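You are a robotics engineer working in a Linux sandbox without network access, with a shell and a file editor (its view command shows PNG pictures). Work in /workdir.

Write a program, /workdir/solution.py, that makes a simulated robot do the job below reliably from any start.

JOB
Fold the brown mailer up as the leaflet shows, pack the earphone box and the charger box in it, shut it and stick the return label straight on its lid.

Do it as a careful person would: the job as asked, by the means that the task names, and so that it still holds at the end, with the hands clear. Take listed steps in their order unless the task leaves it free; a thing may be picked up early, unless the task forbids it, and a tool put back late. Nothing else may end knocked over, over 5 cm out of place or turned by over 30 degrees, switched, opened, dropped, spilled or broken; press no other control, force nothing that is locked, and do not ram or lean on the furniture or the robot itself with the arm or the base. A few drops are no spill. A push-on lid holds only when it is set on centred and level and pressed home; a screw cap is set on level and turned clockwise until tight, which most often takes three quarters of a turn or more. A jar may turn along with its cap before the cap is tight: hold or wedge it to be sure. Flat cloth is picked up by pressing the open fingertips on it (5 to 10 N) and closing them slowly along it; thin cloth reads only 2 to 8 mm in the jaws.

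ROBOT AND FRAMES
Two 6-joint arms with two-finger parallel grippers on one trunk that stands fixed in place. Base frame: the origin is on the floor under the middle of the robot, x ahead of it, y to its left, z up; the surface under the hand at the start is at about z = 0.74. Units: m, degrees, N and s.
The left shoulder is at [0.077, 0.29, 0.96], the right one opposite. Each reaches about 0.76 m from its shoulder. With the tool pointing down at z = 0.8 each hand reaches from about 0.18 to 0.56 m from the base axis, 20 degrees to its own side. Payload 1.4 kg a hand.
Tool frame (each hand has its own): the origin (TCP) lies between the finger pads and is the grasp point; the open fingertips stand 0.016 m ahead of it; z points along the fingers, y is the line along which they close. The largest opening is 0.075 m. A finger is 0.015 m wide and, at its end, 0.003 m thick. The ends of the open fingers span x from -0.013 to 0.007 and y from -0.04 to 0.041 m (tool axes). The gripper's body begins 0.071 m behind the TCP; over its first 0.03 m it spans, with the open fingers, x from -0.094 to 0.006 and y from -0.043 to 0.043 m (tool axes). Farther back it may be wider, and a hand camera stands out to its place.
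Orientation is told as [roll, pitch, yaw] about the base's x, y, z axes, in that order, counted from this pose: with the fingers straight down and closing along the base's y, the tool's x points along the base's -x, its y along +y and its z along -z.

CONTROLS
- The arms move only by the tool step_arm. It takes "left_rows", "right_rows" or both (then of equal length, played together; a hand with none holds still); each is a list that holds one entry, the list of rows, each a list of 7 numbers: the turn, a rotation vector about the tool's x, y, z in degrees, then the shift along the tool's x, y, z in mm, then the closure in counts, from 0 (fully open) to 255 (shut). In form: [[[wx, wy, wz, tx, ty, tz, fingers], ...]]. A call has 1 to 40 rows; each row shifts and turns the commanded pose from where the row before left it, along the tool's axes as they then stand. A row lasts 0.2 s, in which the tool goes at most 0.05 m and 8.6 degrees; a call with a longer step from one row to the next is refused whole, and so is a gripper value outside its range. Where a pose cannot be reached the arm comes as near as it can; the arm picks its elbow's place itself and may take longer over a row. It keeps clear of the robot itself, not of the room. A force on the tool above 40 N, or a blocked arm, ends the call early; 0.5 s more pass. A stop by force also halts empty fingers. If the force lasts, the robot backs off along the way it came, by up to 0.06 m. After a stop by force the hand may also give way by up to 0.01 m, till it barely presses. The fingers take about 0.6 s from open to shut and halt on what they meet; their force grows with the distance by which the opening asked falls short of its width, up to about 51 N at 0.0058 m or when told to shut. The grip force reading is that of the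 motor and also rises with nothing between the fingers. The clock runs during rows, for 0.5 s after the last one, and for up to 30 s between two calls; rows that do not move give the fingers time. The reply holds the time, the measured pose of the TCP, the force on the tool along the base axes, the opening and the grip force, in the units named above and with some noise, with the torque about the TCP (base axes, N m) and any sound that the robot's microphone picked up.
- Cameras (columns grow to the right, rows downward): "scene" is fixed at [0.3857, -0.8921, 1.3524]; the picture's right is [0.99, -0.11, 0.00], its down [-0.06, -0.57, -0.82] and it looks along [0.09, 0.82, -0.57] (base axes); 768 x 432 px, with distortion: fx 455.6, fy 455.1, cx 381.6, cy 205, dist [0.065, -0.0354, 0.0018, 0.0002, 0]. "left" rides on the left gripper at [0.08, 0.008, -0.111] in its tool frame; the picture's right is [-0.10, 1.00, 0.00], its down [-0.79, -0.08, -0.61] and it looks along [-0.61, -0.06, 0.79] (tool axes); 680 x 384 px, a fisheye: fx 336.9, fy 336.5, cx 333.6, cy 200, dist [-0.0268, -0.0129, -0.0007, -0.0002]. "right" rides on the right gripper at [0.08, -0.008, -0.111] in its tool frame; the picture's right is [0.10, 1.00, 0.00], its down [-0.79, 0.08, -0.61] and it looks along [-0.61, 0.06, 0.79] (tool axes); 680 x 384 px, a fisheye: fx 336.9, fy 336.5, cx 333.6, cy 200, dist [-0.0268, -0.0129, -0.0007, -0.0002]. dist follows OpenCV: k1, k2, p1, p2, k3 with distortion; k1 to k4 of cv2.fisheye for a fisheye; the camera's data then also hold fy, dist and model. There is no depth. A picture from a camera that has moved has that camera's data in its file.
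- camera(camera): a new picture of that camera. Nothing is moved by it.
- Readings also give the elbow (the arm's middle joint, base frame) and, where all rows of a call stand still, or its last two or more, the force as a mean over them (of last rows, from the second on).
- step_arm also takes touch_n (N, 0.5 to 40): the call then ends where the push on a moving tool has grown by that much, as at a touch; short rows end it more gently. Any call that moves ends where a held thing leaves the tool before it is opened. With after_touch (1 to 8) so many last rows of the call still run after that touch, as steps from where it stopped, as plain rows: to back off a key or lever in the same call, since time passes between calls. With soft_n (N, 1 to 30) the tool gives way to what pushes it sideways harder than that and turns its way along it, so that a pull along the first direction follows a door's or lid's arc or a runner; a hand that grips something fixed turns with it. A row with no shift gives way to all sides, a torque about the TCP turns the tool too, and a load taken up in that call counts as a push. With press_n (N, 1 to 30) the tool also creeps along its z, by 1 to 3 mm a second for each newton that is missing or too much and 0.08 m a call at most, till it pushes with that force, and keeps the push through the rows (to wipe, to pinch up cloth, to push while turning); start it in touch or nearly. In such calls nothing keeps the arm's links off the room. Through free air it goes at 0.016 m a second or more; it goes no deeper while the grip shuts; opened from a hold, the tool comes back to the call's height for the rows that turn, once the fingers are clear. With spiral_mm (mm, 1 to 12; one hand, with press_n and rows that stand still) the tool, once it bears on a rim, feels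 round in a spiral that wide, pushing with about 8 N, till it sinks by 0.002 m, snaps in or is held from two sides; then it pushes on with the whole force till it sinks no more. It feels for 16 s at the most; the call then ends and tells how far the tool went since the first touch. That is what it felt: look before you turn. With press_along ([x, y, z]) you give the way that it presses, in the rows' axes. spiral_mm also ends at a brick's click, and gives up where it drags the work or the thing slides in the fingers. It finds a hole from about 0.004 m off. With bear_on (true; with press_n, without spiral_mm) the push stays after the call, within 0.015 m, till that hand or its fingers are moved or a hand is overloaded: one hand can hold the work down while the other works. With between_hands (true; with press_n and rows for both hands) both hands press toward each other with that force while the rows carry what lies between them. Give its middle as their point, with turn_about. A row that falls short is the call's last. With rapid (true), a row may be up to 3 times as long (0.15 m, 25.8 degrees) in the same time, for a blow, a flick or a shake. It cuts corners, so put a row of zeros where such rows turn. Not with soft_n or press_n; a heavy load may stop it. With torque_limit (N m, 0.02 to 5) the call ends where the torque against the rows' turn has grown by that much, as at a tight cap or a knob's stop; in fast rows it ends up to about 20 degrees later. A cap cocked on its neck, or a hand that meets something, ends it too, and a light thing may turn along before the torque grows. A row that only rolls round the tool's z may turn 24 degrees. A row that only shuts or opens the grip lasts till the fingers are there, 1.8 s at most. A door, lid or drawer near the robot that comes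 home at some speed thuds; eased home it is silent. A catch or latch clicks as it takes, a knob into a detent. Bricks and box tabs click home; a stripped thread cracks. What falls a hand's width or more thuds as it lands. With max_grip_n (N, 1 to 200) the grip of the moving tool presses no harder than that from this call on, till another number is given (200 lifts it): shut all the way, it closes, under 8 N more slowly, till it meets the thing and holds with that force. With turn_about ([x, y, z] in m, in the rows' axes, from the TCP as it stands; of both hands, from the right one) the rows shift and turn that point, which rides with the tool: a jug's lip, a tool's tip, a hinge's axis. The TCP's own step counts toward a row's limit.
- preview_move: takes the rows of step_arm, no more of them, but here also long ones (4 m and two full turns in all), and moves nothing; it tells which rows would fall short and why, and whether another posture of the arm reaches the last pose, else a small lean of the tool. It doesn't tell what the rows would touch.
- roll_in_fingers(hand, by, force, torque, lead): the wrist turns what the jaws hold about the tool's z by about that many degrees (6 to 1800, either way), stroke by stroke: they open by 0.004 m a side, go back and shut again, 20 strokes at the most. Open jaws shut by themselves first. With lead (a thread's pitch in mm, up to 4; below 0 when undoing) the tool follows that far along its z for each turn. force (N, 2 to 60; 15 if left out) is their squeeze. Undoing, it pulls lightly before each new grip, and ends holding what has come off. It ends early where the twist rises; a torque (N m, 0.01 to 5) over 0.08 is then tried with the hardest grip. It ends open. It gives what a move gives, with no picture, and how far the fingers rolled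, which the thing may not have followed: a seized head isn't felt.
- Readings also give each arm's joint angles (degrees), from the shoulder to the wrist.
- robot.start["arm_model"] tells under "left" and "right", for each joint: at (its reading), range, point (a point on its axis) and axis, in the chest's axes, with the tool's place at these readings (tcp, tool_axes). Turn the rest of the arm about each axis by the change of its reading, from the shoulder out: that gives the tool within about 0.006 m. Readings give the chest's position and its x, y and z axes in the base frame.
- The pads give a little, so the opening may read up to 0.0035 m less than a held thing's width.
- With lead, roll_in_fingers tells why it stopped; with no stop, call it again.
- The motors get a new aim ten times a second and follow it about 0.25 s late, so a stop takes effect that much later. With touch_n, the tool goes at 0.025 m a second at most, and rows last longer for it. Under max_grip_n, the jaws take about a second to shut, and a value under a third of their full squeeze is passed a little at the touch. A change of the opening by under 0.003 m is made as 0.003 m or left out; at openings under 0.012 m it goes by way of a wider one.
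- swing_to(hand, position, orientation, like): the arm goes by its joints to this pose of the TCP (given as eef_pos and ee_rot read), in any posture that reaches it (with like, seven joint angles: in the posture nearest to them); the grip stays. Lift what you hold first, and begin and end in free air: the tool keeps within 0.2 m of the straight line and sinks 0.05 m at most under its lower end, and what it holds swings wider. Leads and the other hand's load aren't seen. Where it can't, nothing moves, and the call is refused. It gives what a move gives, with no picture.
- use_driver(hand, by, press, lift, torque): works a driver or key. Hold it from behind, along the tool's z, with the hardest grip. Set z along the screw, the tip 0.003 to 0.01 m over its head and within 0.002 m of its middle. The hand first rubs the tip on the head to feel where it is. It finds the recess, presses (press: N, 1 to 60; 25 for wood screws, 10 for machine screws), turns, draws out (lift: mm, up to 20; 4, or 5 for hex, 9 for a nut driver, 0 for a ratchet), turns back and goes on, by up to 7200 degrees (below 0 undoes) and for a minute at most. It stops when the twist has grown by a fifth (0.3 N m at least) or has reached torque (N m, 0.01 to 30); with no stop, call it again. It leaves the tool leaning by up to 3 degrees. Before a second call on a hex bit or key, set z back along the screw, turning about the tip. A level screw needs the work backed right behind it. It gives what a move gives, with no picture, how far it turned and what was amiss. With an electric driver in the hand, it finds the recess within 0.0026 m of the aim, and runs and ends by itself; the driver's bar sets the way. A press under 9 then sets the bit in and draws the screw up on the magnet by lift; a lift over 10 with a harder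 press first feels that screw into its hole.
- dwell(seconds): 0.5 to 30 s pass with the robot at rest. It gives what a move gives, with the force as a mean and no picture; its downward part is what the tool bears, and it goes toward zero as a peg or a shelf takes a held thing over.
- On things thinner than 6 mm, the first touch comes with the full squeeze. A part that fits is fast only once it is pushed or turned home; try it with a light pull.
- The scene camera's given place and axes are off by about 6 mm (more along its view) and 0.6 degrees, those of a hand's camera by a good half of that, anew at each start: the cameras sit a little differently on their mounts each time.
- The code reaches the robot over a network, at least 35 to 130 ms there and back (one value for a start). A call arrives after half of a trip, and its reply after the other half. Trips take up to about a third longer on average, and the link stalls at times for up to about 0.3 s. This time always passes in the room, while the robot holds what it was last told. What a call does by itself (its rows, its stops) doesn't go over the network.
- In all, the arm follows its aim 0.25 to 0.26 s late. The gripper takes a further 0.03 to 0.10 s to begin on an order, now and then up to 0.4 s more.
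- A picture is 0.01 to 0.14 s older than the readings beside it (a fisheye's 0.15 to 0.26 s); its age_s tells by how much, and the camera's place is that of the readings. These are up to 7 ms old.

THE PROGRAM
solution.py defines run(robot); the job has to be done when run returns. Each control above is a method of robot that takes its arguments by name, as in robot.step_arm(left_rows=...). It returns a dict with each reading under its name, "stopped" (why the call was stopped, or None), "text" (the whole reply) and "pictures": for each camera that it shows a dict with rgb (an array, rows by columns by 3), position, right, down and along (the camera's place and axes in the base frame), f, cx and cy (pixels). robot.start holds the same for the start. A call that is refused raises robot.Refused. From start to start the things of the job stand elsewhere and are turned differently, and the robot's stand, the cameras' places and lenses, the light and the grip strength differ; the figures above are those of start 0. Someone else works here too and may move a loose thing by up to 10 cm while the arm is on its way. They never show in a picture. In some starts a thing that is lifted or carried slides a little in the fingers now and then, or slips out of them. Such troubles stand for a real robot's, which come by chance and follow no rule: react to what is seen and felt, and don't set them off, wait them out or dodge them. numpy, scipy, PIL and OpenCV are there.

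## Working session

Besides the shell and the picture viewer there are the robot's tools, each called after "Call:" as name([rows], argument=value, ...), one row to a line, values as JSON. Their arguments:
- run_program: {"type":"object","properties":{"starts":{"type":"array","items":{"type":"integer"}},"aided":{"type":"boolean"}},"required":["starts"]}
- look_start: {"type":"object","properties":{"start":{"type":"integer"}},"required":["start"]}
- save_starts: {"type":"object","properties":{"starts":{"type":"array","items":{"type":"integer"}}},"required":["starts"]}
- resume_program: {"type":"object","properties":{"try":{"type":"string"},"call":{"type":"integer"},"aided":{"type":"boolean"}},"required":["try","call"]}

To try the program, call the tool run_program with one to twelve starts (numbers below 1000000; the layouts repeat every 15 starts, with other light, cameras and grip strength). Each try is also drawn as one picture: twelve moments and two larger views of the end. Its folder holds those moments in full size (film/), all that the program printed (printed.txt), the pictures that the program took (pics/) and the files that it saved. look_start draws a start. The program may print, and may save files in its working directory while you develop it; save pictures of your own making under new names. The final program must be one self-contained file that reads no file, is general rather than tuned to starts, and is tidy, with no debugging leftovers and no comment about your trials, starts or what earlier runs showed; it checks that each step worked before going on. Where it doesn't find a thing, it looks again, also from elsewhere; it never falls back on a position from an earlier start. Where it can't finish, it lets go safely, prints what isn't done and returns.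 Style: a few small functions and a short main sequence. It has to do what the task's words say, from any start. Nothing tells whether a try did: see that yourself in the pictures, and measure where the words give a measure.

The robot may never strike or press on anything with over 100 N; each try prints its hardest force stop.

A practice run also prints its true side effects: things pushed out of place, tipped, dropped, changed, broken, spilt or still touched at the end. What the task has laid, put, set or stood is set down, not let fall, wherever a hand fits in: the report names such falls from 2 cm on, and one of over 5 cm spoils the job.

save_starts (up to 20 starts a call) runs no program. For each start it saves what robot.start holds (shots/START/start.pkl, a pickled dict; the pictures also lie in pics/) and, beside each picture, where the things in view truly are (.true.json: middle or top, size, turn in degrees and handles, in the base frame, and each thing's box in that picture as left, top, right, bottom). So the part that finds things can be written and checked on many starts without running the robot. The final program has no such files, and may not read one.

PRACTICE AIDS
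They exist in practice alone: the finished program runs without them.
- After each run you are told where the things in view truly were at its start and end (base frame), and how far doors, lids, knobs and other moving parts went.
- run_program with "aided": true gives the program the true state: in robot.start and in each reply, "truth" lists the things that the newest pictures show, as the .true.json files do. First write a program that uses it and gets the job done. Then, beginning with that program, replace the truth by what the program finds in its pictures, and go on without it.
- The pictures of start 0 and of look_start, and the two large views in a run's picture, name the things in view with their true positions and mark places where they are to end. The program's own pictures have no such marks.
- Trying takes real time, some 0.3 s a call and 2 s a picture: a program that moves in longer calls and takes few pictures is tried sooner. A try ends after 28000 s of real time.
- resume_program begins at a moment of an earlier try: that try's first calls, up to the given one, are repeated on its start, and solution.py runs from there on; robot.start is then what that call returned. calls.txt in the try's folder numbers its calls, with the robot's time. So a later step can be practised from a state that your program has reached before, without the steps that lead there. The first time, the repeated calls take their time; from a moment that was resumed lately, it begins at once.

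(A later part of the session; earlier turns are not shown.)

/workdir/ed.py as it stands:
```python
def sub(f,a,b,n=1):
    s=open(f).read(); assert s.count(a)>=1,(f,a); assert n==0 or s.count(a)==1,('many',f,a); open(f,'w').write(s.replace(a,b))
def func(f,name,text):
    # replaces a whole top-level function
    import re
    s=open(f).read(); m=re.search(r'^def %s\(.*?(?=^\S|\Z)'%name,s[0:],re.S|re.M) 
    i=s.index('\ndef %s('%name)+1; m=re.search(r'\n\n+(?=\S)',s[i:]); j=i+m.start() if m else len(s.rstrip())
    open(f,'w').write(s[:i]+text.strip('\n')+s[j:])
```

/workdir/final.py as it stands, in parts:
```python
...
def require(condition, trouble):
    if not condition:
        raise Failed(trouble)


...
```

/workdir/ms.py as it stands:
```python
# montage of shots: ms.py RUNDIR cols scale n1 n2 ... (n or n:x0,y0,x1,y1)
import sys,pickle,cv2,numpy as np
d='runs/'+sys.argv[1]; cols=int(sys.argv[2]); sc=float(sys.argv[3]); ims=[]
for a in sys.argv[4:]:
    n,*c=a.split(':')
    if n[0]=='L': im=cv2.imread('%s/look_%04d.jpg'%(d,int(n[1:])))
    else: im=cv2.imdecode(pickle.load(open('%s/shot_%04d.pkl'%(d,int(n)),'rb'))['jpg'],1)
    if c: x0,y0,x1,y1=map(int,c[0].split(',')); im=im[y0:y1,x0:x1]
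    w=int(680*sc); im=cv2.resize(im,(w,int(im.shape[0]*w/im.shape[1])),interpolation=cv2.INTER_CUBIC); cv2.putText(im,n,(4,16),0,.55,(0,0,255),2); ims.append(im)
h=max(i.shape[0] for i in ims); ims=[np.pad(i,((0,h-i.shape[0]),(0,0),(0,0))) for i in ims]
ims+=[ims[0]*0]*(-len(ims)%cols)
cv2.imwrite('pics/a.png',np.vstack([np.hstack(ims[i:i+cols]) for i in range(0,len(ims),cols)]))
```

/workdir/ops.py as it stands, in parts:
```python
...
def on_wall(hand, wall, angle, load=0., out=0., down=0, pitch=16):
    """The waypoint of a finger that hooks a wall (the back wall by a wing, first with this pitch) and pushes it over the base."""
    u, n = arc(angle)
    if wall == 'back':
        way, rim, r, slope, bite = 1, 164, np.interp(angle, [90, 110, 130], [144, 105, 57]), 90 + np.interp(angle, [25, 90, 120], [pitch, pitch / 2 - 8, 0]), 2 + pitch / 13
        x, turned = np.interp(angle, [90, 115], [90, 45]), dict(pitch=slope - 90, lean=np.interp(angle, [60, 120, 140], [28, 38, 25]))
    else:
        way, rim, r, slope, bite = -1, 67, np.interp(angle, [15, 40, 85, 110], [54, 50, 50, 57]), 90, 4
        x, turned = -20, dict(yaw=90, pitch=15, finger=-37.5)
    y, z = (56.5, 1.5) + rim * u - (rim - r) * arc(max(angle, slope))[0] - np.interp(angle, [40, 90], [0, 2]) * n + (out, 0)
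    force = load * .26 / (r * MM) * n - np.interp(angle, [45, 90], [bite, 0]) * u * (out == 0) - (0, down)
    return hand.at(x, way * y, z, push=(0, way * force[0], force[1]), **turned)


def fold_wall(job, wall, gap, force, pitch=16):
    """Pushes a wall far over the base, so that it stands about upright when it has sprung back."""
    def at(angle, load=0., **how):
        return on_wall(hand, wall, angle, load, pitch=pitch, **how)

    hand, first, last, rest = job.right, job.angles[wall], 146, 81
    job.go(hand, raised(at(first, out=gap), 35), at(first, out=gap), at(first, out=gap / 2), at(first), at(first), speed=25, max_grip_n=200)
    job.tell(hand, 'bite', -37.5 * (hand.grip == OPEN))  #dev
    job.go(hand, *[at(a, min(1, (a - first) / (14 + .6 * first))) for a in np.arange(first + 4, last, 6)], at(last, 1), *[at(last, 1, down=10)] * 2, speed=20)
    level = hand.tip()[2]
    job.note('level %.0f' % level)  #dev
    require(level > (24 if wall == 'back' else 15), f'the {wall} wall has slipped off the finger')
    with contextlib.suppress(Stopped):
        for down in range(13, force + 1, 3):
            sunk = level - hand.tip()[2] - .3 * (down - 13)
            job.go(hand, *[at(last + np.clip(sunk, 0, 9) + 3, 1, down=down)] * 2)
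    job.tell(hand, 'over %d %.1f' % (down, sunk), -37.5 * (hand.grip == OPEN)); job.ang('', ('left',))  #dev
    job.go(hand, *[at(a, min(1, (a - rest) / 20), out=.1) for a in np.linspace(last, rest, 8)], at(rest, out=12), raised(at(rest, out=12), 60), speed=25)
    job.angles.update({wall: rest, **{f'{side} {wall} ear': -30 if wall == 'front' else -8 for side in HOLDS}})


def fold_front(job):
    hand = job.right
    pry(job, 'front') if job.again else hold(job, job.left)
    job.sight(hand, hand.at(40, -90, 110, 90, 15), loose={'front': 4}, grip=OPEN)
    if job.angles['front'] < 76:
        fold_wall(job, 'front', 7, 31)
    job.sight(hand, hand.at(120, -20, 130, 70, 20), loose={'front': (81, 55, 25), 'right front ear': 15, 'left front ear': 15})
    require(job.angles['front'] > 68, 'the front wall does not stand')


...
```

View /workdir/runs/083_start300/film.png

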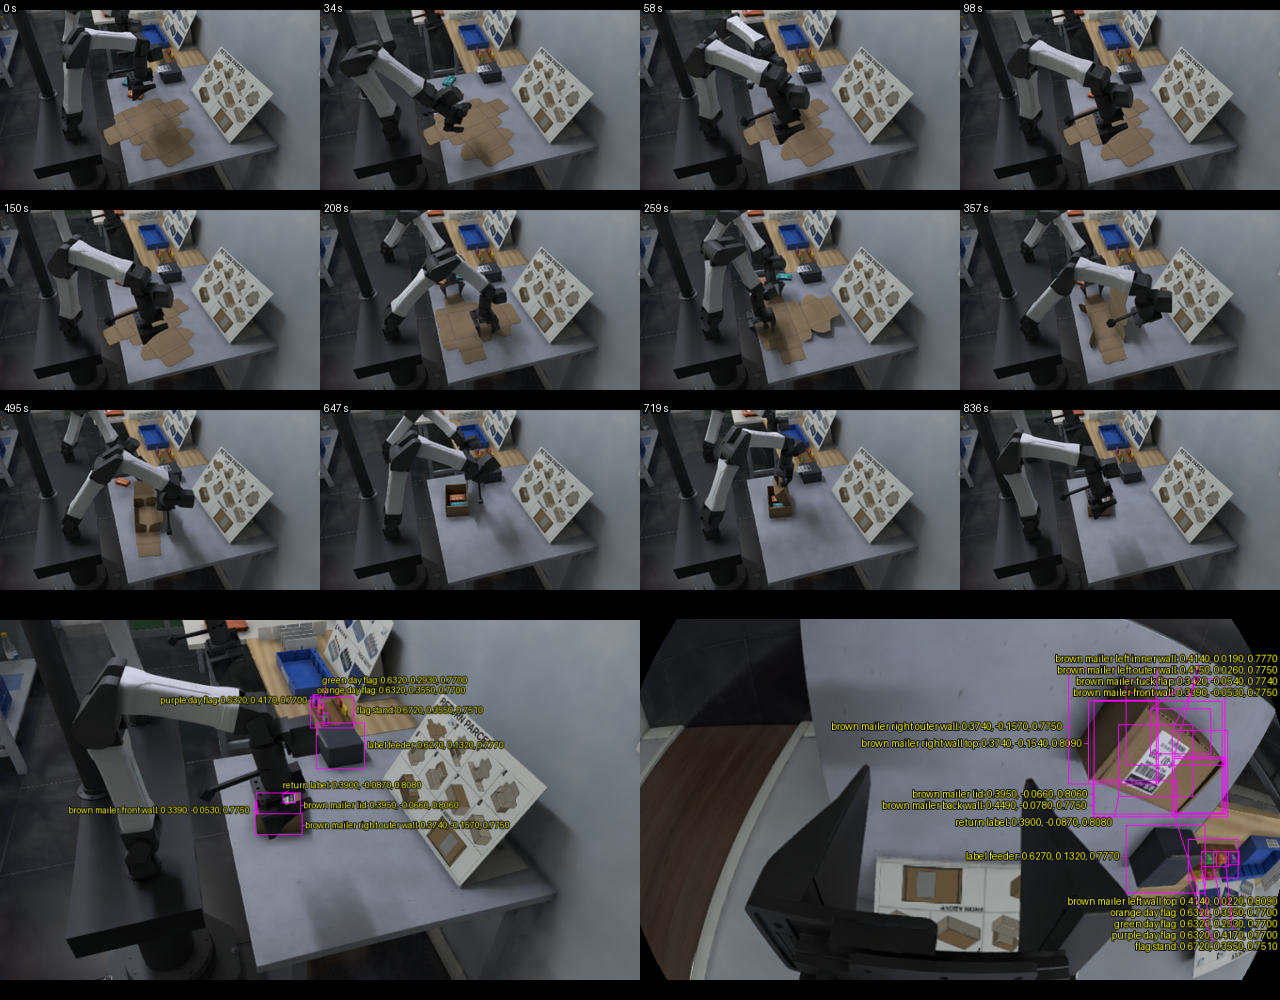

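```bash
cd /workdir; for s in 083_start300 083_start301 083_start302 082_start234; do echo $s; grep -A1 -E "^(span|astride|squeeze|press) " runs/$s/log.txt | grep -v "^--" | sed 's/goal \[[^]]*\]//; s/  */ /g' | paste - - | cut -c1-200; done; ls runs/083_start304 | grep shot | tr '\n' ' '
```

```text
083_start300
span 305 l tip [91.4 -9. 54.6] F [ 3.9 -0.9 2. ] op 63.6	 ANG 306 front=88 Lbacke=90 Lfronte=90 Linner=12 Louter=90 Ltop=41
astride 311 l tip [83.7 -8.1 45.4] F [ 4.3 -2. 2.7] op 49.8	 ANG 312 ([0.402, -0.183, 0.741], -99.0, 0) back=91 Linner=17 Ltop=99 lid=4
astride 315 l tip [86.9 -1.9 26.4] F [-1.5 1.5 1.1] op 24.3	 ANG 316 ([0.402, -0.183, 0.741], -100.0, 0) Linner=61
squeeze 318 l tip [87.1 -1.5 29.3] F [-4.1 2.7 0.4] op 8.6	 ANG 319 ([0.402, -0.182, 0.741], -100.0, 0) front=86 Linner=112 Ltop=68
press 321 l tip [87.6 -5.2 25.4] F [-0. 0.3 11.2] op 9.1	 ANG 322 Linner=110 Ltop=70
press 323 l tip [88.2 -6. 23.1] F [-0.5 0.4 15.4] op 9.3	 ANG 324 front=88 Linner=100 Ltop=81
span 340 r tip [ 92.9 -14.8 54.7] F [2.7 1.2 0.5] op 63.6	 ANG 341 Rbacke=90 Rinner=12 Router=90 Rtop=34
astride 345 r tip [84.3 -9.6 41.3] F [ 0.5 -1.3 2.2] op 49.8	 ANG 346 ([0.404, -0.169, 0.742], -99.0, 0) Rinner=22 Rtop=99
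astride 349 r tip [85.3 -4.9 22. ] F [-3.6 1.7 -1.4] op 26.2	 ANG 350 ([0.403, -0.17, 0.741], -99.0, 0) Rinner=62
squeeze 352 r tip [87.9 -4. 24.4] F [-4.4 1.4 -0.4] op 8.7	 ANG 353 ([0.403, -0.174, 0.741], -99.0, 0) Rinner=105 Rtop=76
press 355 r tip [89.1 -6.9 21.6] F [-3. 1.7 10.3] op 9.3	 ANG 356 Rinner=103 Rtop=77
press 357 r tip [89.3 -8.1 20.4] F [-2.7 0.5 13.4] op 9.7	 ANG 358 Rinner=100 Rtop=80
083_start301
span 276 l tip [ 92.5 -13.2 53.1] F [ 3.4 -1.7 0.2] op 64.1	 ANG 277 front=89 Lbacke=90 Lfronte=90 Linner=11 Louter=90 Ltop=42
astride 282 l tip [85.2 -9.8 44.4] F [ 2.7 -1.9 2.6] op 50.2	 ANG 283 ([0.393, -0.176, 0.741], -100.0, 0) back=91 Linner=18 Ltop=99
astride 286 l tip [88. -3.8 25.9] F [-2.7 0.4 1. ] op 25.8	 ANG 287 ([0.393, -0.175, 0.741], -101.0, 0) Linner=59
squeeze 289 l tip [89. -3.8 28.1] F [-3.1 1.3 0.7] op 8.7	 ANG 290 front=87 Linner=108 Ltop=72
press 292 l tip [88.3 -7.4 23.6] F [-1.9 0.2 12.4] op 9.2	 ANG 293 
press 294 l tip [88.5 -9. 21.4] F [-1.1 -0.4 15. ] op 9.4	 ANG 295 Linner=100 Ltop=80
span 311 r tip [ 89.8 -13.7 52.8] F [ 2.5 -0.2 1.9] op 64.3	 ANG 312 ([0.41, -0.156, 0.742], -100.0, 0) Rbacke=90 Rinner=12 Router=90 Rtop=40
astride 316 r tip [83.8 -7.7 39.9] F [ 0.7 -2.1 2.3] op 50.3	 ANG 317 ([0.41, -0.156, 0.741], -100.0, 0) Rinner=22 Rtop=99
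astride 320 r tip [86. -3.7 21.7] F [-2.7 0.9 -0.1] op 25.8	 ANG 321 ([0.411, -0.156, 0.741], -100.0, 0) Rinner=61
squeeze 323 r tip [88. -2.9 24.8] F [-3.9 1.5 0.1] op 8.7	 ANG 324 ([0.411, -0.158, 0.742], -100.0, 0) Rinner=109 Rtop=71
press 326 r tip [87.7 -5.4 20.1] F [-1.6 0.4 13.7] op 9.5	 ANG 327 ([0.411, -0.158, 0.741], -100.0, 0) Rinner=100 Rtop=80
083_start302
span 319 l tip [ 93. -11.5 53.6] F [ 3.3 -2.3 1.6] op 64.2	 ANG 320 front=90 Lbacke=90 Lfronte=90 Linner=11 Louter=90 Ltop=42
astride 325 l tip [85. -8.2 45.2] F [ 2.4 -1.9 2.2] op 50.2	 ANG 326 ([0.383, -0.145, 0.741], -94.0, 0) back=91 Linner=18 Ltop=99
astride 329 l tip [88.7 -3.7 23.4] F [-1.6 -0.3 0.5] op 25.8	 ANG 330 ([0.383, -0.145, 0.742], -94.0, 0) Linner=74 Ltop=88
squeeze 332 l tip [87.2 -3. 26. ] F [-5.5 3. -1.1] op 8.6	 ANG 333 ([0.383, -0.145, 0.741], -94.0, 0) Linner=110 Ltop=70
press 335 l tip [87.5 -6.2 21.9] F [-2.1 -1.1 12.4] op 9.2	 ANG 336 Linner=108 Ltop=72
press 337 l tip [87.9 -7.9 20.3] F [-2.3 0.8 13.6] op 9.2	 ANG 338 Linner=104 Ltop=77
press 339 l tip [88.1 -8.6 18.6] F [-1.7 0.3 17.3] op 9.4	 ANG 340 Linner=100 Ltop=80
span 356 r tip [ 92.6 -11.5 51.8] F [ 2.6 -0.9 1.8] op 63.8	 ANG 357 Rbacke=90 Rfronte=90 Rinner=12 Router=90 Rtop=38
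astride 361 r tip [81.4 -6.3 40.8] F [ 0.7 -0.9 2.2] op 49.8	 ANG 362 Rinner=20 Rtop=99
astride 365 r tip [83.8 -2.4 22. ] F [-2.8 0.3 1.4] op 26.2	 ANG 366 ([0.401, -0.129, 0.741], -94.0, 0) Linner=98 Rinner=61
squeeze 368 r tip [86.2 -1.9 24.4] F [-4.4 0. -0.8] op 8.6	 ANG 369 ([0.401, -0.132, 0.741], -94.0, 0) Rinner=110 Rtop=70
press 371 r tip [86.2 -5. 20.8] F [-2.1 -2.4 15.5] op 9.6	 ANG 372 ([0.401, -0.133, 0.741], -94.0, 0) Rinner=100 Rtop=80
press 373 r tip [86.4 -6.3 18.7] F [-3.2 0. 13.8] op 9.6	 ANG 374 
082_start234
span 319 l tip [93.5 -6.9 54.2] F [ 3.4 -0.4 2.4] op 63.8	 ANG 320 ([0.366, -0.107, 0.742], -94.0, 1) front=90 Lbacke=90 Lfronte=90 Linner=11 Louter=90 Ltop=42
astride 325 l tip [84. -5.2 44.6] F [ 1.3 -1.3 2.4] op 50.0	 ANG 326 ([0.365, -0.11, 0.741], -95.0, 0) back=91 Linner=19 Ltop=99 lid=2
astride 329 l tip [85.6 -1.6 23.4] F [-2. 2. 0.5] op 26.2	 ANG 330 Linner=60
squeeze 333 l tip [85.9 -1.7 25.6] F [-5.2 2.5 0. ] op 8.6	 ANG 334 ([0.363, -0.11, 0.742], -96.0, 0) Linner=106 Ltop=74
press 336 l tip [86.7 -4.4 23.6] F [-1.4 0. 12.8] op 9.2	 ANG 337 
press 338 l tip [87.6 -5.7 22.4] F [-1.7 0.7 14. ] op 9.2	 ANG 339 Linner=102 Ltop=78
press 340 l tip [88. -6. 18.2] F [-1.9 0.8 15.2] op 9.7	 ANG 341 Linner=100 Ltop=80
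span 358 r tip [ 92.8 -14.8 53.2] F [3.8 0.3 1.8] op 64.3	 ANG 359 Rbacke=90 Rinner=14 Router=90 Rtop=35
astride 363 r tip [83.1 -8.1 40.8] F [ 0.1 -1.7 1.6] op 50.4	 ANG 364 ([0.383, -0.091, 0.741], -90.0, 0) Rinner=23 Rtop=98
astride 367 r tip [86.2 -3.4 21.4] F [-2.5 0.4 -1. ] op 26.0	 ANG 368 ([0.383, -0.092, 0.741], -89.0, 0) Rinner=62
squeeze 370 r tip [87.9 -2.4 24.2] F [-3.1 0.5 -1.3] op 8.6	 ANG 371 ([0.384, -0.095, 0.741], -89.0, 0) front=88 Rinner=106 Rtop=74
press 373 r tip [88.6 -4.2 21.7] F [-0.6 -1.1 15.6] op 9.2	 ANG 374 Rinner=100 Rtop=80
shot_0001.pkl shot_0005.pkl shot_0008.pkl shot_0011.pkl shot_0014.pkl shot_0017.pkl shot_0020.pkl shot_0023.pkl shot_0026.pkl shot_0029.pkl shot_0034.pkl shot_0037.pkl shot_0040.pkl shot_0043.pkl shot_0046.pkl shot_0049.pkl shot_0052.pkl shot_0055.pkl shot_0058.pkl shot_0062.pkl shot_0065.pkl shot_0068.pkl shot_0071.pkl shot_0073.pkl shot_0077.pkl shot_0082.pkl shot_0085.pkl shot_0089.pkl shot_0093.pkl shot_0096.pkl shot_0107.pkl shot_0110.pkl shot_0113.pkl shot_0125.pkl shot_0128.pkl shot_0131.pkl shot_0143.pkl shot_0147.pkl shot_0150.pkl shot_0165.pkl shot_0168.pkl shot_0178.pkl shot_0182.pkl shot_0185.pkl shot_0188.pkl shot_0192.pkl shot_0196.pkl shot_0202.pkl shot_0205.pkl shot_0208.pkl shot_0212.pkl shot_0216.pkl shot_0217.pkl shot_0220.pkl shot_0225.pkl shot_0228.pkl shot_0232.pkl shot_0236.pkl shot_0237.pkl shot_0246.pkl shot_0249.pkl shot_0254.pkl shot_0261.pkl shot_0266.pkl shot_0268.pkl shot_0272.pkl shot_0275.pkl shot_0281.pkl shot_0285.pkl shot_0288.pkl shot_0291.pkl shot_0293.pkl shot_0295.pkl shot_0297.pkl shot_0299.pkl shot_0301.pkl shot_0302.pkl shot_0303.pkl shot_0315.pkl shot_0322.pkl shot_0328.pkl shot_0336.pkl shot_0340.pkl shot_0343.pkl shot_0346.pkl shot_0348.pkl shot_0350.pkl shot_0352.pkl shot_0354.pkl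 shot_0356.pkl shot_0357.pkl shot_0358.pkl shot_0371.pkl shot_0374.pkl shot_0381.pkl shot_0388.pkl shot_0396.pkl shot_0400.pkl shot_0403.pkl shot_0406.pkl shot_0408.pkl shot_0410.pkl shot_0412.pkl shot_0414.pkl shot_0416.pkl shot_0417.pkl shot_0418.pkl 
```

```bash
cd /workdir; grep -E "^(8[6-9]|9[0-2]|16[6-9]|17[0-9]|18[0-2]) " runs/083_start304/trace.txt | cut -c1-160; grep -n "calibrated\|sights" runs/083_start30*/log.txt | cut -c1-330; for s in 083_start300 083_start301 083_start302; do n=$(grep -m1 " level " runs/$s/log.txt | awk '{print $1}'); awk -v n=$n '$1>=n-1 && $1<=n+9' runs/$s/trace.txt | cut -c1-160; grep -A2 -m1 "^over" runs/$s/log.txt | cut -c1-200; done
```

```text
86 122.2 step move l tip [161.1   1.5 110.7] goal [161.4   4.5 112.9] F [ 2.  -1.  -1.3] op 0.0 q [45. 39. 77. 48. 89. -3.]
86 122.2 step move r tip [156.9  -3.3 114. ] goal [153.3  -3.2 113.3] F [ 0.3 -0.3 -1.3] op 0.0 q [ -5.  23. 102.  52.  92.  -2.]
87 124.2 step move l tip [206.   -1.5  89.1] goal [204.9   0.1  90.1] F [-1.2  1.8 -0.8] op 74.9 q [ 34.  24. 108.  24.  62. -53.]
88 125.0 step move l tip [206.1  -1.5  88.9] goal [204.9   0.1  90.1] F [-1.   1.1 -0.1] op 74.9 q [ 34.  24. 108.  24.  62. -53.]
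90 129.1 step move l tip [211.7 -12.5  -6.3] goal [205.   0.   3.] F [-0.7 -0.7 25.4] op 74.9 q [ 34.  37. 114.   8.  62. -54.]
91 132.9 step move r tip [109.7  91.2  48.9] goal [111.   91.2  46.1] F [ 0.8 -0.2 -0.5] op 74.9 q [ 10.  42.  87.  51.  91. -83.]
92 133.7 step move r tip [109.8  91.   48.9] goal [111.   91.2  46.1] F [0.2 0.1 1. ] op 74.9 q [ 10.  42.  87.  51.  91. -83.]
166 240.6 step move r tip [ 40.3 -91.5 111.9] goal [ 40.  -89.9 110.1] F [-0.2  1.7 -0.9] op 74.9 q [ 21.  -4. 132.  44.  77. -71.]
167 241.3 step move r tip [ 40.  -91.6 112. ] goal [ 40.  -89.9 110.1] F [-0.1  1.6  0.7] op 74.9 q [ 21.  -4. 132.  44.  77. -71.]
169 244.2 step move r tip [-19.1 -78.6  10.3] goal [-20.  -82.3   9.7] F [ 0.3 -4.4  1.5] op 74.9 q [ 34.  19. 136.  14.  80. -58.]
170 250.1 step move r tip [-19.6  25.5  30.2] goal [-20.   27.1  35. ] F [-1.  -2.2 10. ] op 74.9 q [ 25.  32. 107.  32.  78. -67.]
171 251.1 step move r tip [-18.5  21.2  23.9] goal [-20.   28.8  32.6] F [ 0.  -3.2 11.9] op 74.9 q [ 25.  33. 108.  32.  77. -67.]
172 252.0 step move r tip [-15.8  12.7  14.9] goal [-20.   31.5  27.9] F [-0.9 -3.3 13.3] op 74.9 q [ 25.  35. 108.  33.  77. -68.]
173 253.0 step move r tip [-12.8   2.2   5.5] goal [-20.   33.1  24.7] F [-1.6 -3.3 14.4] op 74.9 q [ 25.  36. 108.  34.  76. -67.]
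174 254.0 step move r tip [-12.8   2.    5. ] goal [-20.   33.1  24.7] F [-1.  -2.9 16.4] op 74.9 q [ 25.  36. 108.  34.  76. -67.]
175 255.0 step move r tip [-12.6   1.6   4.2] goal [-20.   33.1  24.7] F [-1.1 -3.5 20.4] op 74.9 q [ 25.  37. 108.  33.  76. -67.]
176 256.0 step move r tip [-12.6   1.5   3.8] goal [-20.   33.1  24.7] F [-1.1 -2.7 21.3] op 74.9 q [ 25.  37. 108.  33.  76. -67.]
177 257.0 step move r tip [-12.6   1.3   3.5] goal [-20.   33.1  24.7] F [-2.4 -1.9 24.4] op 74.9 q [ 25.  37. 108.  33.  76. -67.]
179 261.5 step move r tip [-18.6 -42.5 111.7] goal [-19.9 -43.3 110.3] F [ 0.5 -0.8 -1.7] op 74.9 q [ 30.  11. 117.  42.  79. -62.]
180 262.9 step move r tip [118.3 -20.7 128.7] goal [120. -20. 130.] F [ 0.3 -1.1 -1.5] op 74.9 q [  0.   5. 119.  46.  72. -72.]
181 263.6 step move r tip [119.  -20.8 129. ] goal [120. -20. 130.] F [ 0.3 -0.6 -0.5] op 74.9 q [  0.   5. 119.  46.  72. -72.]
runs/083_start300/log.txt:1:  30 sights right 9 9 [ 2.8  3.3 -0. ]
runs/083_start300/log.txt:2:  60 sights left 9 8 [1.9 4.6 0.7]
runs/083_start300/log.txt:3:  60 calibrated [1.7 1.9 1.7 1.1 0.8 2.1 1.6 1.4 0.6 0.7 1.1 2.2 2.  1.9 2.6 1.6 1.6] [ 404.6 -195.8] -164.1030707365097 true [ 408. -189.] -163.0 [ 0.8 -0.3 -0.7 -1.3  0.1  0.3] [-1.1 -0.2 -0.9  1.2 -0.5 -3.1]
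runs/083_start301/log.txt:1:  30 sights right 9 9 [ 1.1  0.6 -4.3]
runs/083_start301/log.txt:2:  59 sights left 9 9 [-0.6 -3.7  1.9]
runs/083_start301/log.txt:3:  59 calibrated [0.8 1.5 1.3 2.6 1.1 5.  0.8 2.9 1.3 0.7 1.6 1.6 1.3 3.4 0.8 0.8 1.7 1. ] [ 414.6 -151.2] -118.57763503680094 true [ 421. -155.] -119.0 [-1.  -0.1 -0.8  2.2 -0.1  1.7] [ 0.3 -0.8 -0.3  0.4 -0.7 -1. ]
runs/083_start302/log.txt:1:  30 sights right 9 9 [ 2.5 -0.2 -4.8]
runs/083_start302/log.txt:2:  59 sights left 9 9 [ 3.   1.4 -2.4]
runs/083_start302/log.txt:3:  59 calibrated [2.  2.  1.1 0.9 1.2 2.1 1.3 1.5 1.  0.7 0.6 4.2 0.7 3.3 2.7 2.1 2.1 0.9] [ 470.3 -171.6] -175.92921286012924 true [ 476. -173.] -176.0 [ 0.6 -0.6 -0.5  0.9  1.8 -0.9] [ 0.2 -0.4 -0.7  1.   0.9  2.1]
runs/083_start304/log.txt:1:  30 sights right 9 9 [-0.2 -0.1 -1.4]
runs/083_start304/log.txt:2:  59 sights left 9 9 [ 0.3 -3.7 -3.7]
runs/083_start304/log.txt:3:  59 calibrated [0.6 1.5 4.9 1.  1.  5.2 1.  3.2 1.7 1.6 1.3 3.3 1.4 2.  2.3 1.3 2.5 1.9] [370.  -42.2] -83.78723826137575 true [382. -39.] -83.0 [ 0.  -0.7  0.2  1.1 -0.   2.6] [-1.3 -0.6  0.1  2.1 -1.2  1.7]
205 312.9 step move r tip [-19.2 -79.    9. ] goal [-20.  -82.6   8.9] F [ 0.9 -4.5  2.2] op 75.0 q [ 26.  15. 142.  14.  78. -61.]
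206 318.8 step move r tip [-18.5  30.2  34.1] goal [-20.   27.1  35. ] F [ 1.9 -2.6 11.7] op 75.0 q [ 18.  28. 113.  32.  77. -69.]
207 319.9 step move r tip [-18.3  31.4  31.5] goal [-20.   28.8  32.6] F [ 0.8 -2.4 15.7] op 75.0 q [ 18.  29. 113.  31.  77. -69.]
208 320.9 step move r tip [-18.5  32.7  29.2] goal [-20.   29.7  31.1] F [ 0.9 -2.2 17.2] op 75.0 q [ 18.  29. 113.  31.  77. -69.]
209 321.9 step move r tip [-18.4  33.6  27.5] goal [-20.   30.4  29.9] F [ 0.9 -2.3 19.6] op 75.0 q [ 18.  30. 113.  31.  77. -69.]
210 322.9 step move r tip [-18.4  34.8  25.5] goal [-20.   30.8  29.2] F [-0.3 -2.7 22. ] op 75.0 q [ 18.  30. 113.  31.  77. -69.]
211 324.0 step move r tip [-18.2  35.4  23.9] goal [-20.   31.4  28.3] F [ 0.8 -1.7 25.2] op 75.0 q [ 18.  30. 113.  30.  77. -70.]
212 325.0 step move r tip [-18.4  36.2  21.9] goal [-20.   31.7  27.7] F [-0.8  0.5 25.7] op 75.0 q [ 18.  31. 113.  30.  77. -70.]
213 326.0 step move r tip [-18.5  37.8  17.9] goal [-20.   32.2  26.7] F [-0.2 -1.  27.1] op 75.0 q [ 18.  31. 113.  29.  77. -70.]
215 330.7 step move r tip [-18.4 -42.8 113.1] goal [-19.9 -43.3 110.3] F [-0.   1.3 -0.1] op 75.0 q [ 23.   6. 122.  44.  78. -64.]
over 31 6.8 213 r tip [-18.2   0.3  17. ] goal [-20.   -5.3  26.7] F [-0.2 -1.  27.1] op 75.0
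  ANG  214 ([0.381, -0.213, 0.741], -88.0, 0) back=16 front=159 Lfronte=-60 Rfronte=-60
look 218 r  138 0.67 d [ -6.3 -11.   -0.6] box [ 376. -223.] -89 true [ 381. -213.] -88.0 front 83(81) Rfronte -35(-35) Lfronte -30(-35)
170 252.9 step move r tip [-19.8 -77.2  11.9] goal [-20.  -81.1  12.5] F [ 0.5 -5.6  1.1] op 75.0 q [ 25.  16. 141.  15.  78. -63.]
171 258.6 step move r tip [-19.3  26.6  33.6] goal [-20.   27.1  35. ] F [ 0.9 -3.9 11.4] op 75.0 q [ 17.  29. 112.  33.  76. -70.]
172 259.8 step move r tip [-19.7  28.1  31.4] goal [-20.   28.8  32.6] F [ 0.6 -2.6 16.9] op 75.0 q [ 17.  30. 112.  33.  76. -71.]
173 260.8 step move r tip [-19.4  29.3  29.2] goal [-20.   29.5  31.5] F [ 0.6 -1.3 18.3] op 75.0 q [ 17.  30. 112.  33.  76. -71.]
174 261.9 step move r tip [-19.2  30.3  27.2] goal [-20.   30.2  30.4] F [ 0.9 -2.7 22.6] op 75.0 q [ 17.  31. 112.  33.  77. -71.]
175 262.9 step move r tip [-19.1  31.1  25.6] goal [-20.   30.7  29.5] F [ 1.1 -1.3 24.5] op 75.0 q [ 17.  31. 112.  32.  76. -71.]
176 264.0 step move r tip [-19.4  31.9  23.9] goal [-20.   31.1  28.8] F [ 0.1 -1.2 26.8] op 75.0 q [ 17.  31. 112.  32.  76. -71.]
177 265.0 step move r tip [-19.5  33.   21.2] goal [-20.   31.5  28.1] F [ 0.1 -0.5 28.1] op 75.0 q [ 17.  32. 112.  31.  76. -71.]
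178 266.0 step move r tip [-19.6  35.1  16.1] goal [-20.   32.3  26.5] F [ 0.2 -1.1 27.6] op 75.0 q [ 17.  32. 112.  30.  76. -71.]
180 270.6 step move r tip [-16.1 -41.5 110.6] goal [-19.9 -43.3 110.3] F [-0.2 -0.2 -2.1] op 75.0 q [ 21.   7. 122.  44.  78. -67.]
over 31 7.0 178 r tip [-19.3  -2.4  15.8] goal [-20.   -5.2  26.5] F [ 0.2 -1.1 27.6] op 75.0
  ANG  179 ([0.378, -0.222, 0.741], -90.0, 0) back=16 front=162 Lfronte=-72 Rfronte=-72
look 183 r  172 0.78 d [-5.2 -7.5 -0.8] box [ 373. -221.] -89 true [ 378. -222.] -90.0 front 88(88) Rfronte -38(-37) Lfronte -30(-37)
206 312.3 step move r tip [-17.6 -79.1   7.9] goal [-20.  -82.2  10. ] F [-0.4 -4.9  1.6] op 75.0 q [ 17.  17. 140.  16.  76. -69.]
207 318.3 step move r tip [-17.5  26.3  31.6] goal [-20.   27.1  35. ] F [ 1.7 -3.9 11.4] op 75.0 q [ 10.  31. 110.  34.  75. -76.]
208 319.3 step move r tip [-17.7  27.8  29.7] goal [-20.   28.8  32.6] F [-0.4 -2.3 15. ] op 75.0 q [ 10.  31. 110.  34.  75. -76.]
209 320.3 step move r tip [-17.5  28.6  27.7] goal [-20.   29.4  31.7] F [ 0.  -2.3 17.2] op 75.0 q [ 10.  32. 110.  34.  75. -76.]
210 321.3 step move r tip [-17.2  29.6  25.8] goal [-20.   29.9  30.8] F [-1.6 -1.3 20.1] op 75.0 q [ 10.  32. 110.  33.  75. -76.]
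211 322.3 step move r tip [-17.6  30.4  24.4] goal [-20.   30.4  29.9] F [ 0.6 -2.4 21. ] op 75.0 q [ 10.  32. 109.  33.  75. -76.]
212 323.3 step move r tip [-17.6  31.2  22.7] goal [-20.   30.7  29.5] F [ 0.3 -2.5 25. ] op 75.0 q [ 10.  33. 109.  33.  75. -76.]
213 324.3 step move r tip [-17.6  31.6  20.6] goal [-20.   31.1  28.8] F [ 0.8 -1.2 27.3] op 75.0 q [ 10.  33. 109.  33.  75. -76.]
214 325.4 step move r tip [-17.1  33.   16.8] goal [-20.   31.6  27.8] F [-0.7 -1.  27.9] op 75.0 q [ 10.  33. 110.  32.  75. -76.]
216 329.9 step move r tip [-17.7 -42.  111. ] goal [-19.9 -43.3 110.3] F [ 0.8  0.1 -1. ] op 74.8 q [ 14.   9. 120.  45.  76. -71.]
over 31 5.6 214 r tip [-16.9  -4.5  16.9] goal [-20.   -5.9  27.8] F [-0.7 -1.  27.9] op 75.0
  ANG  215 ([0.397, -0.259, 0.741], -94.0, 0) back=16 front=158 Lfronte=-57 Rfronte=-57
look 219 r  136 0.67 d [-5.9 -9.6 -1.3] box [ 390. -262.] -94 true [ 397. -259.] -94.0 front 85(84) Rfronte -35(-34) Lfronte -30(-34)
```

```bash
cd /workdir; for d in runs/08[1-3]_*; do echo $d $(grep -B1 -m1 "^bite" $d/log.txt | head -1 | grep -o "box.*true [^]]*\] [-0-9.]*") "|" $(grep -m1 " level " $d/log.txt) $(grep -A2 -m1 "^over" $d/log.txt | sed -n '1s/goal.*//p; 2p'| cut -c1-130) ; done; grep -h "hook pitch" -A6 runs/083_*/log.txt | grep -v "^look\|^bite" | cut -c1-150
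```

```text
runs/081_start220 box [ 368. -217.] -91 true [ 380. -219.] -91.0 | 172 level 33 over 31 6.7 179 r tip [-19.1 -6.1 18.3] ANG 180 ([0.387, -0.219, 0.741], -90.0, 0) back=18 front=157 Lfronte=-55 Rfronte=-55
runs/081_start221 box [ 365. -194.] -92 true [ 367. -203.] -92.0 | 191 level 34 over 31 6.0 198 r tip [-19.8 -1.2 18.1] ANG 199 ([0.372, -0.203, 0.741], -91.0, 0) back=16 front=160 Lfronte=-65 Rfronte=-65
runs/081_start222 box [ 343. -198.] -91 true [ 337. -197.] -90.0 | 172 level 33 over 31 4.5 179 r tip [-18.2 -4.8 19.6] ANG 180 ([0.342, -0.197, 0.741], -89.0, 0) back=17 front=158 Lfronte=-57 Rfronte=-57
runs/081_start238 box [ 336. -196.] -90 true [ 341. -198.] -90.0 | 172 level 34 over 31 4.9 179 r tip [-19.5 -3. 20.7] ANG 180 ([0.348, -0.198, 0.741], -88.0, 0) back=15 front=156 Lfronte=-52 Rfronte=-52
runs/082_start234 box [ 337. -174.] -91 true [ 331. -178.] -91.0 | 200 level 33 over 31 4.6 207 r tip [-20.6 -3.4 18.5] ANG 208 ([0.336, -0.178, 0.741], -90.0, 0) back=15 front=160 Lfronte=-62 Rfronte=-62
runs/082_start236 box [ 369. -193.] -91 true [ 373. -203.] -91.0 | 169 level 34 over 31 5.3 176 r tip [-21.8 -0.2 19.1] ANG 177 ([0.378, -0.203, 0.741], -90.0, 0) back=16 front=159 Lfronte=-60 Rfronte=-60
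runs/082_start243 box [ 382. -275.] -95 true [ 384. -274.] -95.0 | 210 level 30 over 31 21.3 217 r tip [-15.6 -26.3 6.3] ANG 218 ([0.406, -0.274, 0.741], -89.0, 0) back=19 front=136 Lfronte=-3 Rfronte=-3
runs/082_start247 box [ 368. -193.] -91 true [ 378. -199.] -91.0 | 186 level 34 over 31 6.0 193 r tip [-19.7 -4. 17.8] ANG 194 ([0.384, -0.2, 0.741], -90.0, 0) back=16 front=159 Lfronte=-60 Rfronte=-60
runs/083_start300 box [ 368. -217.] -90 true [ 373. -213.] -89.0 | 206 level 34 over 31 6.8 213 r tip [-18.2 0.3 17. ] ANG 214 ([0.381, -0.213, 0.741], -88.0, 0) back=16 front=159 Lfronte=-60 Rfronte=-60
runs/083_start301 box [ 368. -216.] -91 true [ 374. -222.] -91.0 | 171 level 34 over 31 7.0 178 r tip [-19.3 -2.4 15.8] ANG 179 ([0.378, -0.222, 0.741], -90.0, 0) back=16 front=162 Lfronte=-72 Rfronte=-72
runs/083_start302 box [ 385. -256.] -96 true [ 391. -258.] -96.0 | 207 level 32 over 31 5.6 214 r tip [-16.9 -4.5 16.9] ANG 215 ([0.397, -0.259, 0.741], -94.0, 0) back=16 front=158 Lfronte=-57 Rfronte=-57
runs/083_start304 box [ 370. -173.] -90 true [ 385. -176.] -89.0 | 170 level 30 over 31 21.0 177 r tip [-12.5 -35.9 7.9] ANG 178 ([0.393, -0.176, 0.741], -87.0, 0) back=17 front=137 Lfronte=-5 Rfronte=-5
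  221 hook pitch 26
  226 level 40
over 13 0.0 227 r tip [46.9  0.3 36.7] goal [45.   8.7 32.6] F [ 1.2  1.8 16.9] op 0.0
  ANG  228 ([0.376, -0.214, 0.741], -89.0, 0) back=146 front=81 Lbacke=-19 lid=2 Rbacke=-19 Rfronte=-35
--
  186 hook pitch 26
  192 level 40
over 13 0.0 193 r tip [46.1 -2.4 37.2] goal [45.   8.7 32.6] F [ 1.9  2.1 16.7] op 0.0
  ANG  194 ([0.374, -0.222, 0.741], -91.0, 0) back=146 front=88 Lbacke=-20 lid=2 Rbacke=-20 Rfronte=-37
--
  222 hook pitch 26
  227 level 40
over 13 0.0 228 r tip [48.  -2.  36.8] goal [45.   8.7 32.6] F [ 0.6  1.6 17.7] op 0.0
  ANG  229 ([0.391, -0.259, 0.741], -96.0, 0) back=146 front=84 Lbacke=-18 lid=2 Rbacke=-18 Rfronte=-34
--
  188 hook pitch 26
  194 level 40
over 13 0.0 195 r tip [44.5 -4.3 36.4] goal [45.   8.7 32.6] F [ 0.3  2.  15.5] op 0.0
  ANG  196 ([0.396, -0.176, 0.741], -87.0, 0) back=145 front=79 Lbacke=-17 lid=2 Rbacke=-17 Rfronte=-1
```

```bash
cd /workdir; cat > /tmp/e.py <<'EOF'
from ed import *
sub('ops.py',"[bite, 0]) * u * (out == 0) - (0, down)","[bite, 0]) * u * (out == 0) - (.2 * down, down)")
sub('ops.py',"np.interp(angle, [15, 40, 85, 110], [54, 50, 50, 57]), 90, 4","np.interp(angle, [15, 40, 85, 110, 140], [54, 50, 50, 57, 59.5]), 90, 4")
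sub('ops.py','''            sunk = level - hand.tip()[2] - .3 * (down - 13)
''','''            sunk = level - hand.tip()[2] - .3 * (down - 13)
            require(sunk < 12, f'the finger has slid down the {wall} wall')
''')
sub('ops.py','''    if job.angles['front'] < 76:
        fold_wall(job, 'front', 7, 31)
''','''    fold_wall(job, 'front', 7, 31)
''')
EOF
PYTHONPATH=. python3 /tmp/e.py; sed -n '/^def on_wall/,/^def fold_wall/p' ops.py; grep -h "BAD\|second guess\|DESYNC\|IK SHORT\|NOTE\|stuck\|release\|^pinned\|in hand\|packed\|^home\|^flat\|park\|drag" runs/083_start30[012]/log.txt | sed 's/the commanded pose.*//' | cut -c1-190
```

```text
def on_wall(hand, wall, angle, load=0., out=0., down=0, pitch=16):
    """The waypoint of a finger that hooks a wall (the back wall by a wing, first with this pitch) and pushes it over the base."""
    u, n = arc(angle)
    if wall == 'back':
        way, rim, r, slope, bite = 1, 164, np.interp(angle, [90, 110, 130], [144, 105, 57]), 90 + np.interp(angle, [25, 90, 120], [pitch, pitch / 2 - 8, 0]), 2 + pitch / 13
        x, turned = np.interp(angle, [90, 115], [90, 45]), dict(pitch=slope - 90, lean=np.interp(angle, [60, 120, 140], [28, 38, 25]))
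    else:
        way, rim, r, slope, bite = -1, 67, np.interp(angle, [15, 40, 85, 110, 140], [54, 50, 50, 57, 59.5]), 90, 4
        x, turned = -20, dict(yaw=90, pitch=15, finger=-37.5)
    y, z = (56.5, 1.5) + rim * u - (rim - r) * arc(max(angle, slope))[0] - np.interp(angle, [40, 90], [0, 2]) * n + (out, 0)
    force = load * .26 / (r * MM) * n - np.interp(angle, [45, 90], [bite, 0]) * u * (out == 0) - (.2 * down, down)
    return hand.at(x, way * y, z, push=(0, way * force[0], force[1]), **turned)


def fold_wall(job, wall, gap, force, pitch=16):
  74 park earphone box (0, 25) [480. 160.] -110 cost 5
  87 park charger box (0, 12) [340. 140.] -130 cost 6
  NOTE 323 515.0 ['heard: click, click']
  NOTE 357 557.4 ["right hand out of reach, approached as far as the arm can: row 1 (row 1: the arm would meet the robot's body; short by 0.005 m and 1.0 degrees)", 'heard: click, click']
DESYNC   363 r tip [210.4  -6.2 135.1] goal [210.  -6. 140.] F [-0.8 -1.4 -0.8] op 24.3
  386 in hand earphone box 0.63 [-0.7 -4.7  5.4] 4.2 is [372. -82. 840.] yaw 170.0 tilt 1 z [0.831, 0.85] true [380. -54.] -100.0
  391 packed earphone box 0.78 [28.2 25.2] is [388. -83. 752.] yaw 170.0 tilt 0 z [0.743, 0.761] true [383. -54.] -100.0
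  407 in hand charger box 0.61 [2.  5.5 3.2] 2.2 is [381. -25. 847.] yaw 170.0 tilt 1 z [0.836, 0.857] true [383. -54.] -100.0
  412 packed charger box 0.67 [-33.8  19.6] is [391. -20. 753.] yaw 170.0 tilt 0 z [0.743, 0.763] true [382. -54.] -100.0
flat     458 r tip [ 61.1  56.  114.4] goal [ 57.  56. 116.] F [ 2.4 -3.6  1.6] op 5.1
flat     477 l tip [ 60.4  54.5 114.5] goal [ 57.  56. 116.] F [ 1.6 -4.3  0.4] op 5.7
  491 second guess (88, np.float64(0.43349753694581283)) (129, np.float64(0.5078740157480315)) [397.  -85.8] -109.97126126886148
look 494 r BAD 5 0.06 d [-0.2 -0.3 -0. ] box [396. -88.] -109 true [391. -72.] -98.0 lid -0(0) flap 66(70)
home     518 r tip [ 16.8 -24.   62.7] goal [  8.  -20.5  70. ] F [ 0.7  0.4 14.7] op 60.2
pinned   546 r tip [ 25.5 -13.3  88.3] goal [ 25.9 -19.9  79.9] F [ 2.2 -1.5  1.8] op 0.2
release  548 r tip [ 24.  -18.   87.1] goal [ 26. -22.  79.] F [1.1 0.3 2.3] op 9.5
release  549 r tip [ 26.3 -27.   74.6] goal [ 26.  -26.   70.5] F [-1.1 -0.3  7.5] op 17.9
release  550 r tip [ 25.7 -28.2  73.6] goal [ 26.  -32.2  72.2] F [ 2.1 -0.8  4.7] op 31.7
release  551 r tip [ 24.2 -34.8  75.3] goal [ 26.  -34.3  73.1] F [-0.1  0.9  5.1] op 44.8
release  552 r tip [ 24.6 -36.7  76.1] goal [ 26.  -35.4  73.6] F [-1.8  0.9  5. ] op 51.9
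  559 stuck 0.96 [22.3  1.4] 0.8 is [390. -87. 809.] yaw -102.0 tilt 2 z [0.807, 0.81] true [394. -66.] -103.0
  577 stuck 0.95 [22.3  1.5] 2.0 is [390. -87. 808.] yaw -102.0 tilt 2 z [0.806, 0.81] true [394. -66.] -103.0
  73 park earphone box (0, 12) [440. 180.] -130 cost 2
  NOTE 294 460.1 ['heard: click, click']
  NOTE 326 501.2 ['heard: click, click']
  354 in hand earphone box 0.70 [-0.5  5.5  2.1] -0.3 is [373. -90. 846.] yaw 170.0 tilt 0 z [0.837, 0.855] true [384. -64.] -101.0
  359 packed earphone box 0.68 [28.7 19. ] is [382. -92. 752.] yaw 169.0 tilt 0 z [0.743, 0.761] true [384. -65.] -101.0
  375 in hand charger box 0.57 [-0.1 -7.2  4.3] 8.3 is [386. -32. 842.] yaw 171.0 tilt 1 z [0.831, 0.853] true [384. -65.] -101.0
  380 packed charger box 0.81 [-33.2  22.1] is [403. -34. 753.] yaw 169.0 tilt 0 z [0.743, 0.763] true [384. -65.] -101.0
flat     426 r tip [ 60.9  54.7 114.6] goal [ 57.  56. 116.] F [ 2.5 -2.8  1.6] op 5.1
flat     445 l tip [ 59.5  52.2 114.5] goal [ 57.  56. 116.] F [ 2.2 -1.7  0.5] op 5.4
home     487 r tip [ 12.9 -24.8  65.7] goal [  8.  -20.5  70. ] F [ 0.3 -1.  14.6] op 59.7
pinned   513 r tip [ 26.1 -15.9  84.9] goal [ 25.9 -19.9  79.9] F [ 1.6 -1.1  1.8] op 0.5
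release  515 r tip [ 24.3 -21.3  80.6] goal [ 26. -22.  79.] F [ 0.1 -1.2 -0.1] op 9.7
release  516 r tip [ 24.9 -28.   72.6] goal [ 26.  -26.   70.5] F [ 0.4 -0.4  5.6] op 18.0
release  517 r tip [ 25.2 -30.   72.2] goal [ 26.  -32.2  72.2] F [ 1.8 -1.2  4.7] op 32.0
release  518 r tip [ 23.9 -34.9  73.8] goal [ 26.  -34.3  73.1] F [-1.1  0.9  4.5] op 44.9
release  519 r tip [ 24.  -37.   74.4] goal [ 26.  -35.4  73.6] F [-1.   2.6  5.2] op 51.9
  526 stuck 0.95 [20.1 -2.4] 1.4 is [ 381. -100.  808.] yaw -103.0 tilt 2 z [0.807, 0.81] true [388. -81.] -103.0
  544 stuck 0.95 [20.8 -1.5] 0.5 is [ 381. -100.  808.] yaw -103.0 tilt 2 z [0.806, 0.81] true [388. -81.] -103.0
  74 park earphone box (0, 25) [440. 220.] -90 cost 3
  87 park charger box (0, 25) [600. 200.] -150 cost 8
  93 park charger box (0, 25) [600. 200.] -150 cost 7
  121 second guess (11, np.float64(0.08396946564885496)) (112, np.float64(0.835820895522388)) [ 434.4 -201.3] -141.45301084980247
  NOTE 339 529.1 ['heard: click, click']
  NOTE 373 570.3 ['heard: click, click']
  401 in hand earphone box 0.68 [-1.2  2.8  3.1] -1.5 is [368. -47. 845.] yaw -1.0 tilt 1 z [0.835, 0.854] true [375. -22.] -91.0
  406 packed earphone box 0.71 [27.9 17.8] is [380. -50. 752.] yaw -1.0 tilt 0 z [0.743, 0.761] true [375. -23.] -91.0
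  422 in hand charger box 0.59 [-0.3 -0.2  1.7] 5.3 is [372.  12. 845.] yaw 2.0 tilt 2 z [0.833, 0.856] true [375. -23.] -91.0
  427 packed charger box 0.64 [-35.9  26.5] is [385.  14. 753.] yaw 1.0 tilt 0 z [0.743, 0.763] true [375. -22.] -91.0
flat     473 r tip [ 59.7  54.3 114.7] goal [ 57.  56. 116.] F [ 1.5 -2.9  1.2] op 5.0
flat     492 l tip [ 59.7  53.3 115.5] goal [ 57.  56. 116.] F [ 2.6 -1.9 -0.5] op 5.8
  IK SHORT 511 3.2 [('r', array([ 31.,  49.,  41.,  86.,  68., -62.]))]
home     534 r tip [ 12.3 -24.9  64.1] goal [  8.  -20.5  70. ] F [-0.3  0.8 16.9] op 60.0
pinned   559 l tip [-14.5 -22.   81.4] goal [-14.1 -19.9  79.9] F [ 3.1 -1.6  0.1] op 0.2
release  561 l tip [-14.8 -24.7  80.1] goal [-14. -22.  79.] F [ 3.4 -3.1  0.4] op 10.4
release  562 l tip [-13.6 -29.8  69.2] goal [-14.  -26.   70.5] F [ 0.5 -1.   3.6] op 17.8
release  563 l tip [-12.8 -30.1  70. ] goal [-14.  -32.2  72.2] F [ 3.  -2.8  2.6] op 31.8
release  564 l tip [-14.7 -35.6  72.1] goal [-14.  -34.3  73.1] F [-3.4  2.9  4.7] op 44.8
release  565 l tip [-14.7 -37.9  72.5] goal [-14.  -35.4  73.6] F [-1.3  0.7  3.2] op 52.0
  572 stuck 0.91 [18.9 -4.5] -0.4 is [379. -64. 808.] yaw -89.0 tilt 2 z [0.806, 0.81] true [385. -46.] -89.0
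  590 stuck 0.90 [17.9 -4.4] 1.8 is [379. -64. 808.] yaw -89.0 tilt 2 z [0.806, 0.81] true [385. -46.] -89.0
```

```bash
cd /workdir; sed -n '/DONE fold the wings/,/DONE shut/p' runs/083_start300/log.txt | grep -v "^corner\|ANG" | cut -c1-200;  sed -n '/DONE fold the wings/,/DONE shut/p' runs/083_start301/log.txt | grep -v "^corner\|ANG" | cut -c1-200; sed -n '/DONE fold the wings/,/DONE shut/p' runs/083_start302/log.txt | grep -v "^corner\|ANG" | cut -c1-200; python3 ms.py 083_start300 2 1 L488 L491 L494 491
```

```text
== DONE fold the wings (cpu 2) resume at 484 t 703.3
look 488 l  174 0.72 d [-0.3 -0.5 -0.8] box [388. -83.] -99 true [391. -72.] -98.0 lid 1(0) flap 68(70)
  491 second guess (88, np.float64(0.43349753694581283)) (129, np.float64(0.5078740157480315)) [397.  -85.8] -109.97126126886148
look 491 r  129 0.51 d [-8.1  7.4 -2.6] box [396. -88.] -109 true [391. -72.] -98.0 lid -0(0) flap 66(70)
look 494 r BAD 5 0.06 d [-0.2 -0.3 -0. ] box [396. -88.] -109 true [391. -72.] -98.0 lid -0(0) flap 66(70)
look 508 l  212 0.82 d [ 5.1 45.9  2.3] box [385. -86.] -100 true [391. -72.] -98.0 lid 45(44) flap 115(115)
home     518 r tip [ 16.8 -24.   62.7] goal [  8.  -20.5  70. ] F [ 0.7  0.4 14.7] op 60.2
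look 522 r  236 0.85 d [ 15.3 -18.6   3.9] box [396. -73.] -102 true [396. -69.] -100.0 lid 88(91)
look 525 r  192 0.81 d [ 2.3  2.1 -0.2] box [393. -69.] -101 true [396. -69.] -100.0 lid 83(91)
== DONE shut the lid (cpu 4) resume at 524 t 740.2
== DONE fold the wings (cpu 1) resume at 452 t 651.9
look 456 l  190 0.72 d [-1.2  0.5  0.6] box [384. -78.] -98 true [391. -79.] -99.0 lid 0(-0) flap 115(70)
look 460 r  73 0.61 d [6.  5.3 2.2] box [383. -70.] -100 true [391. -79.] -99.0 lid -0(-0) flap 115(70)
look 463 r  61 0.60 d [-0.  -1.2 -1.9] box [383. -70.] -99 true [391. -79.] -99.0 lid 0(-0) flap 115(70)
look 477 l  235 0.80 d [12.9 -4.6  3. ] box [387. -84.] -99 true [396. -80.] -100.0 lid 46(45) flap 110(115)
home     487 r tip [ 12.9 -24.8  65.7] goal [  8.  -20.5  70. ] F [ 0.3 -1.  14.6] op 59.7
look 491 r  209 0.94 d [-1.7  5.3  2.7] box [382. -73.] -101 true [389. -81.] -101.0 lid 87(91)
== DONE shut the lid (cpu 3) resume at 490 t 688.3
== DONE fold the wings (cpu 1) resume at 499 t 718.4
look 503 l  166 0.76 d [ 0.  -0.5  0.8] box [382. -43.] -86 true [388. -40.] -87.0 lid 1(-0) flap 70(70)
look 507 r  92 0.53 d [2.  2.9 0.5] box [380. -39.] -88 true [388. -40.] -87.0 lid 0(-0) flap 67(70)
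look 510 r  171 0.86 d [ 2.2 -0.8  1.3] box [380. -39.] -87 true [388. -40.] -87.0 lid -0(-0) flap 67(70)
  IK SHORT 511 3.2 [('r', array([ 31.,  49.,  41.,  86.,  68., -62.]))]
look 524 l  240 0.84 d [8.8 0.9 2.7] box [380. -48.] -87 true [388. -40.] -87.0 lid 43(41) flap 112(115)
home     534 r tip [ 12.3 -24.9  64.1] goal [  8.  -20.5  70. ] F [-0.3  0.8 16.9] op 60.0
look 538 r  174 0.78 d [-0.9  3.9  1.2] box [378. -39.] -87 true [384. -44.] -87.0 lid 87(91)
== DONE shut the lid (cpu 3) resume at 537 t 752.5
```

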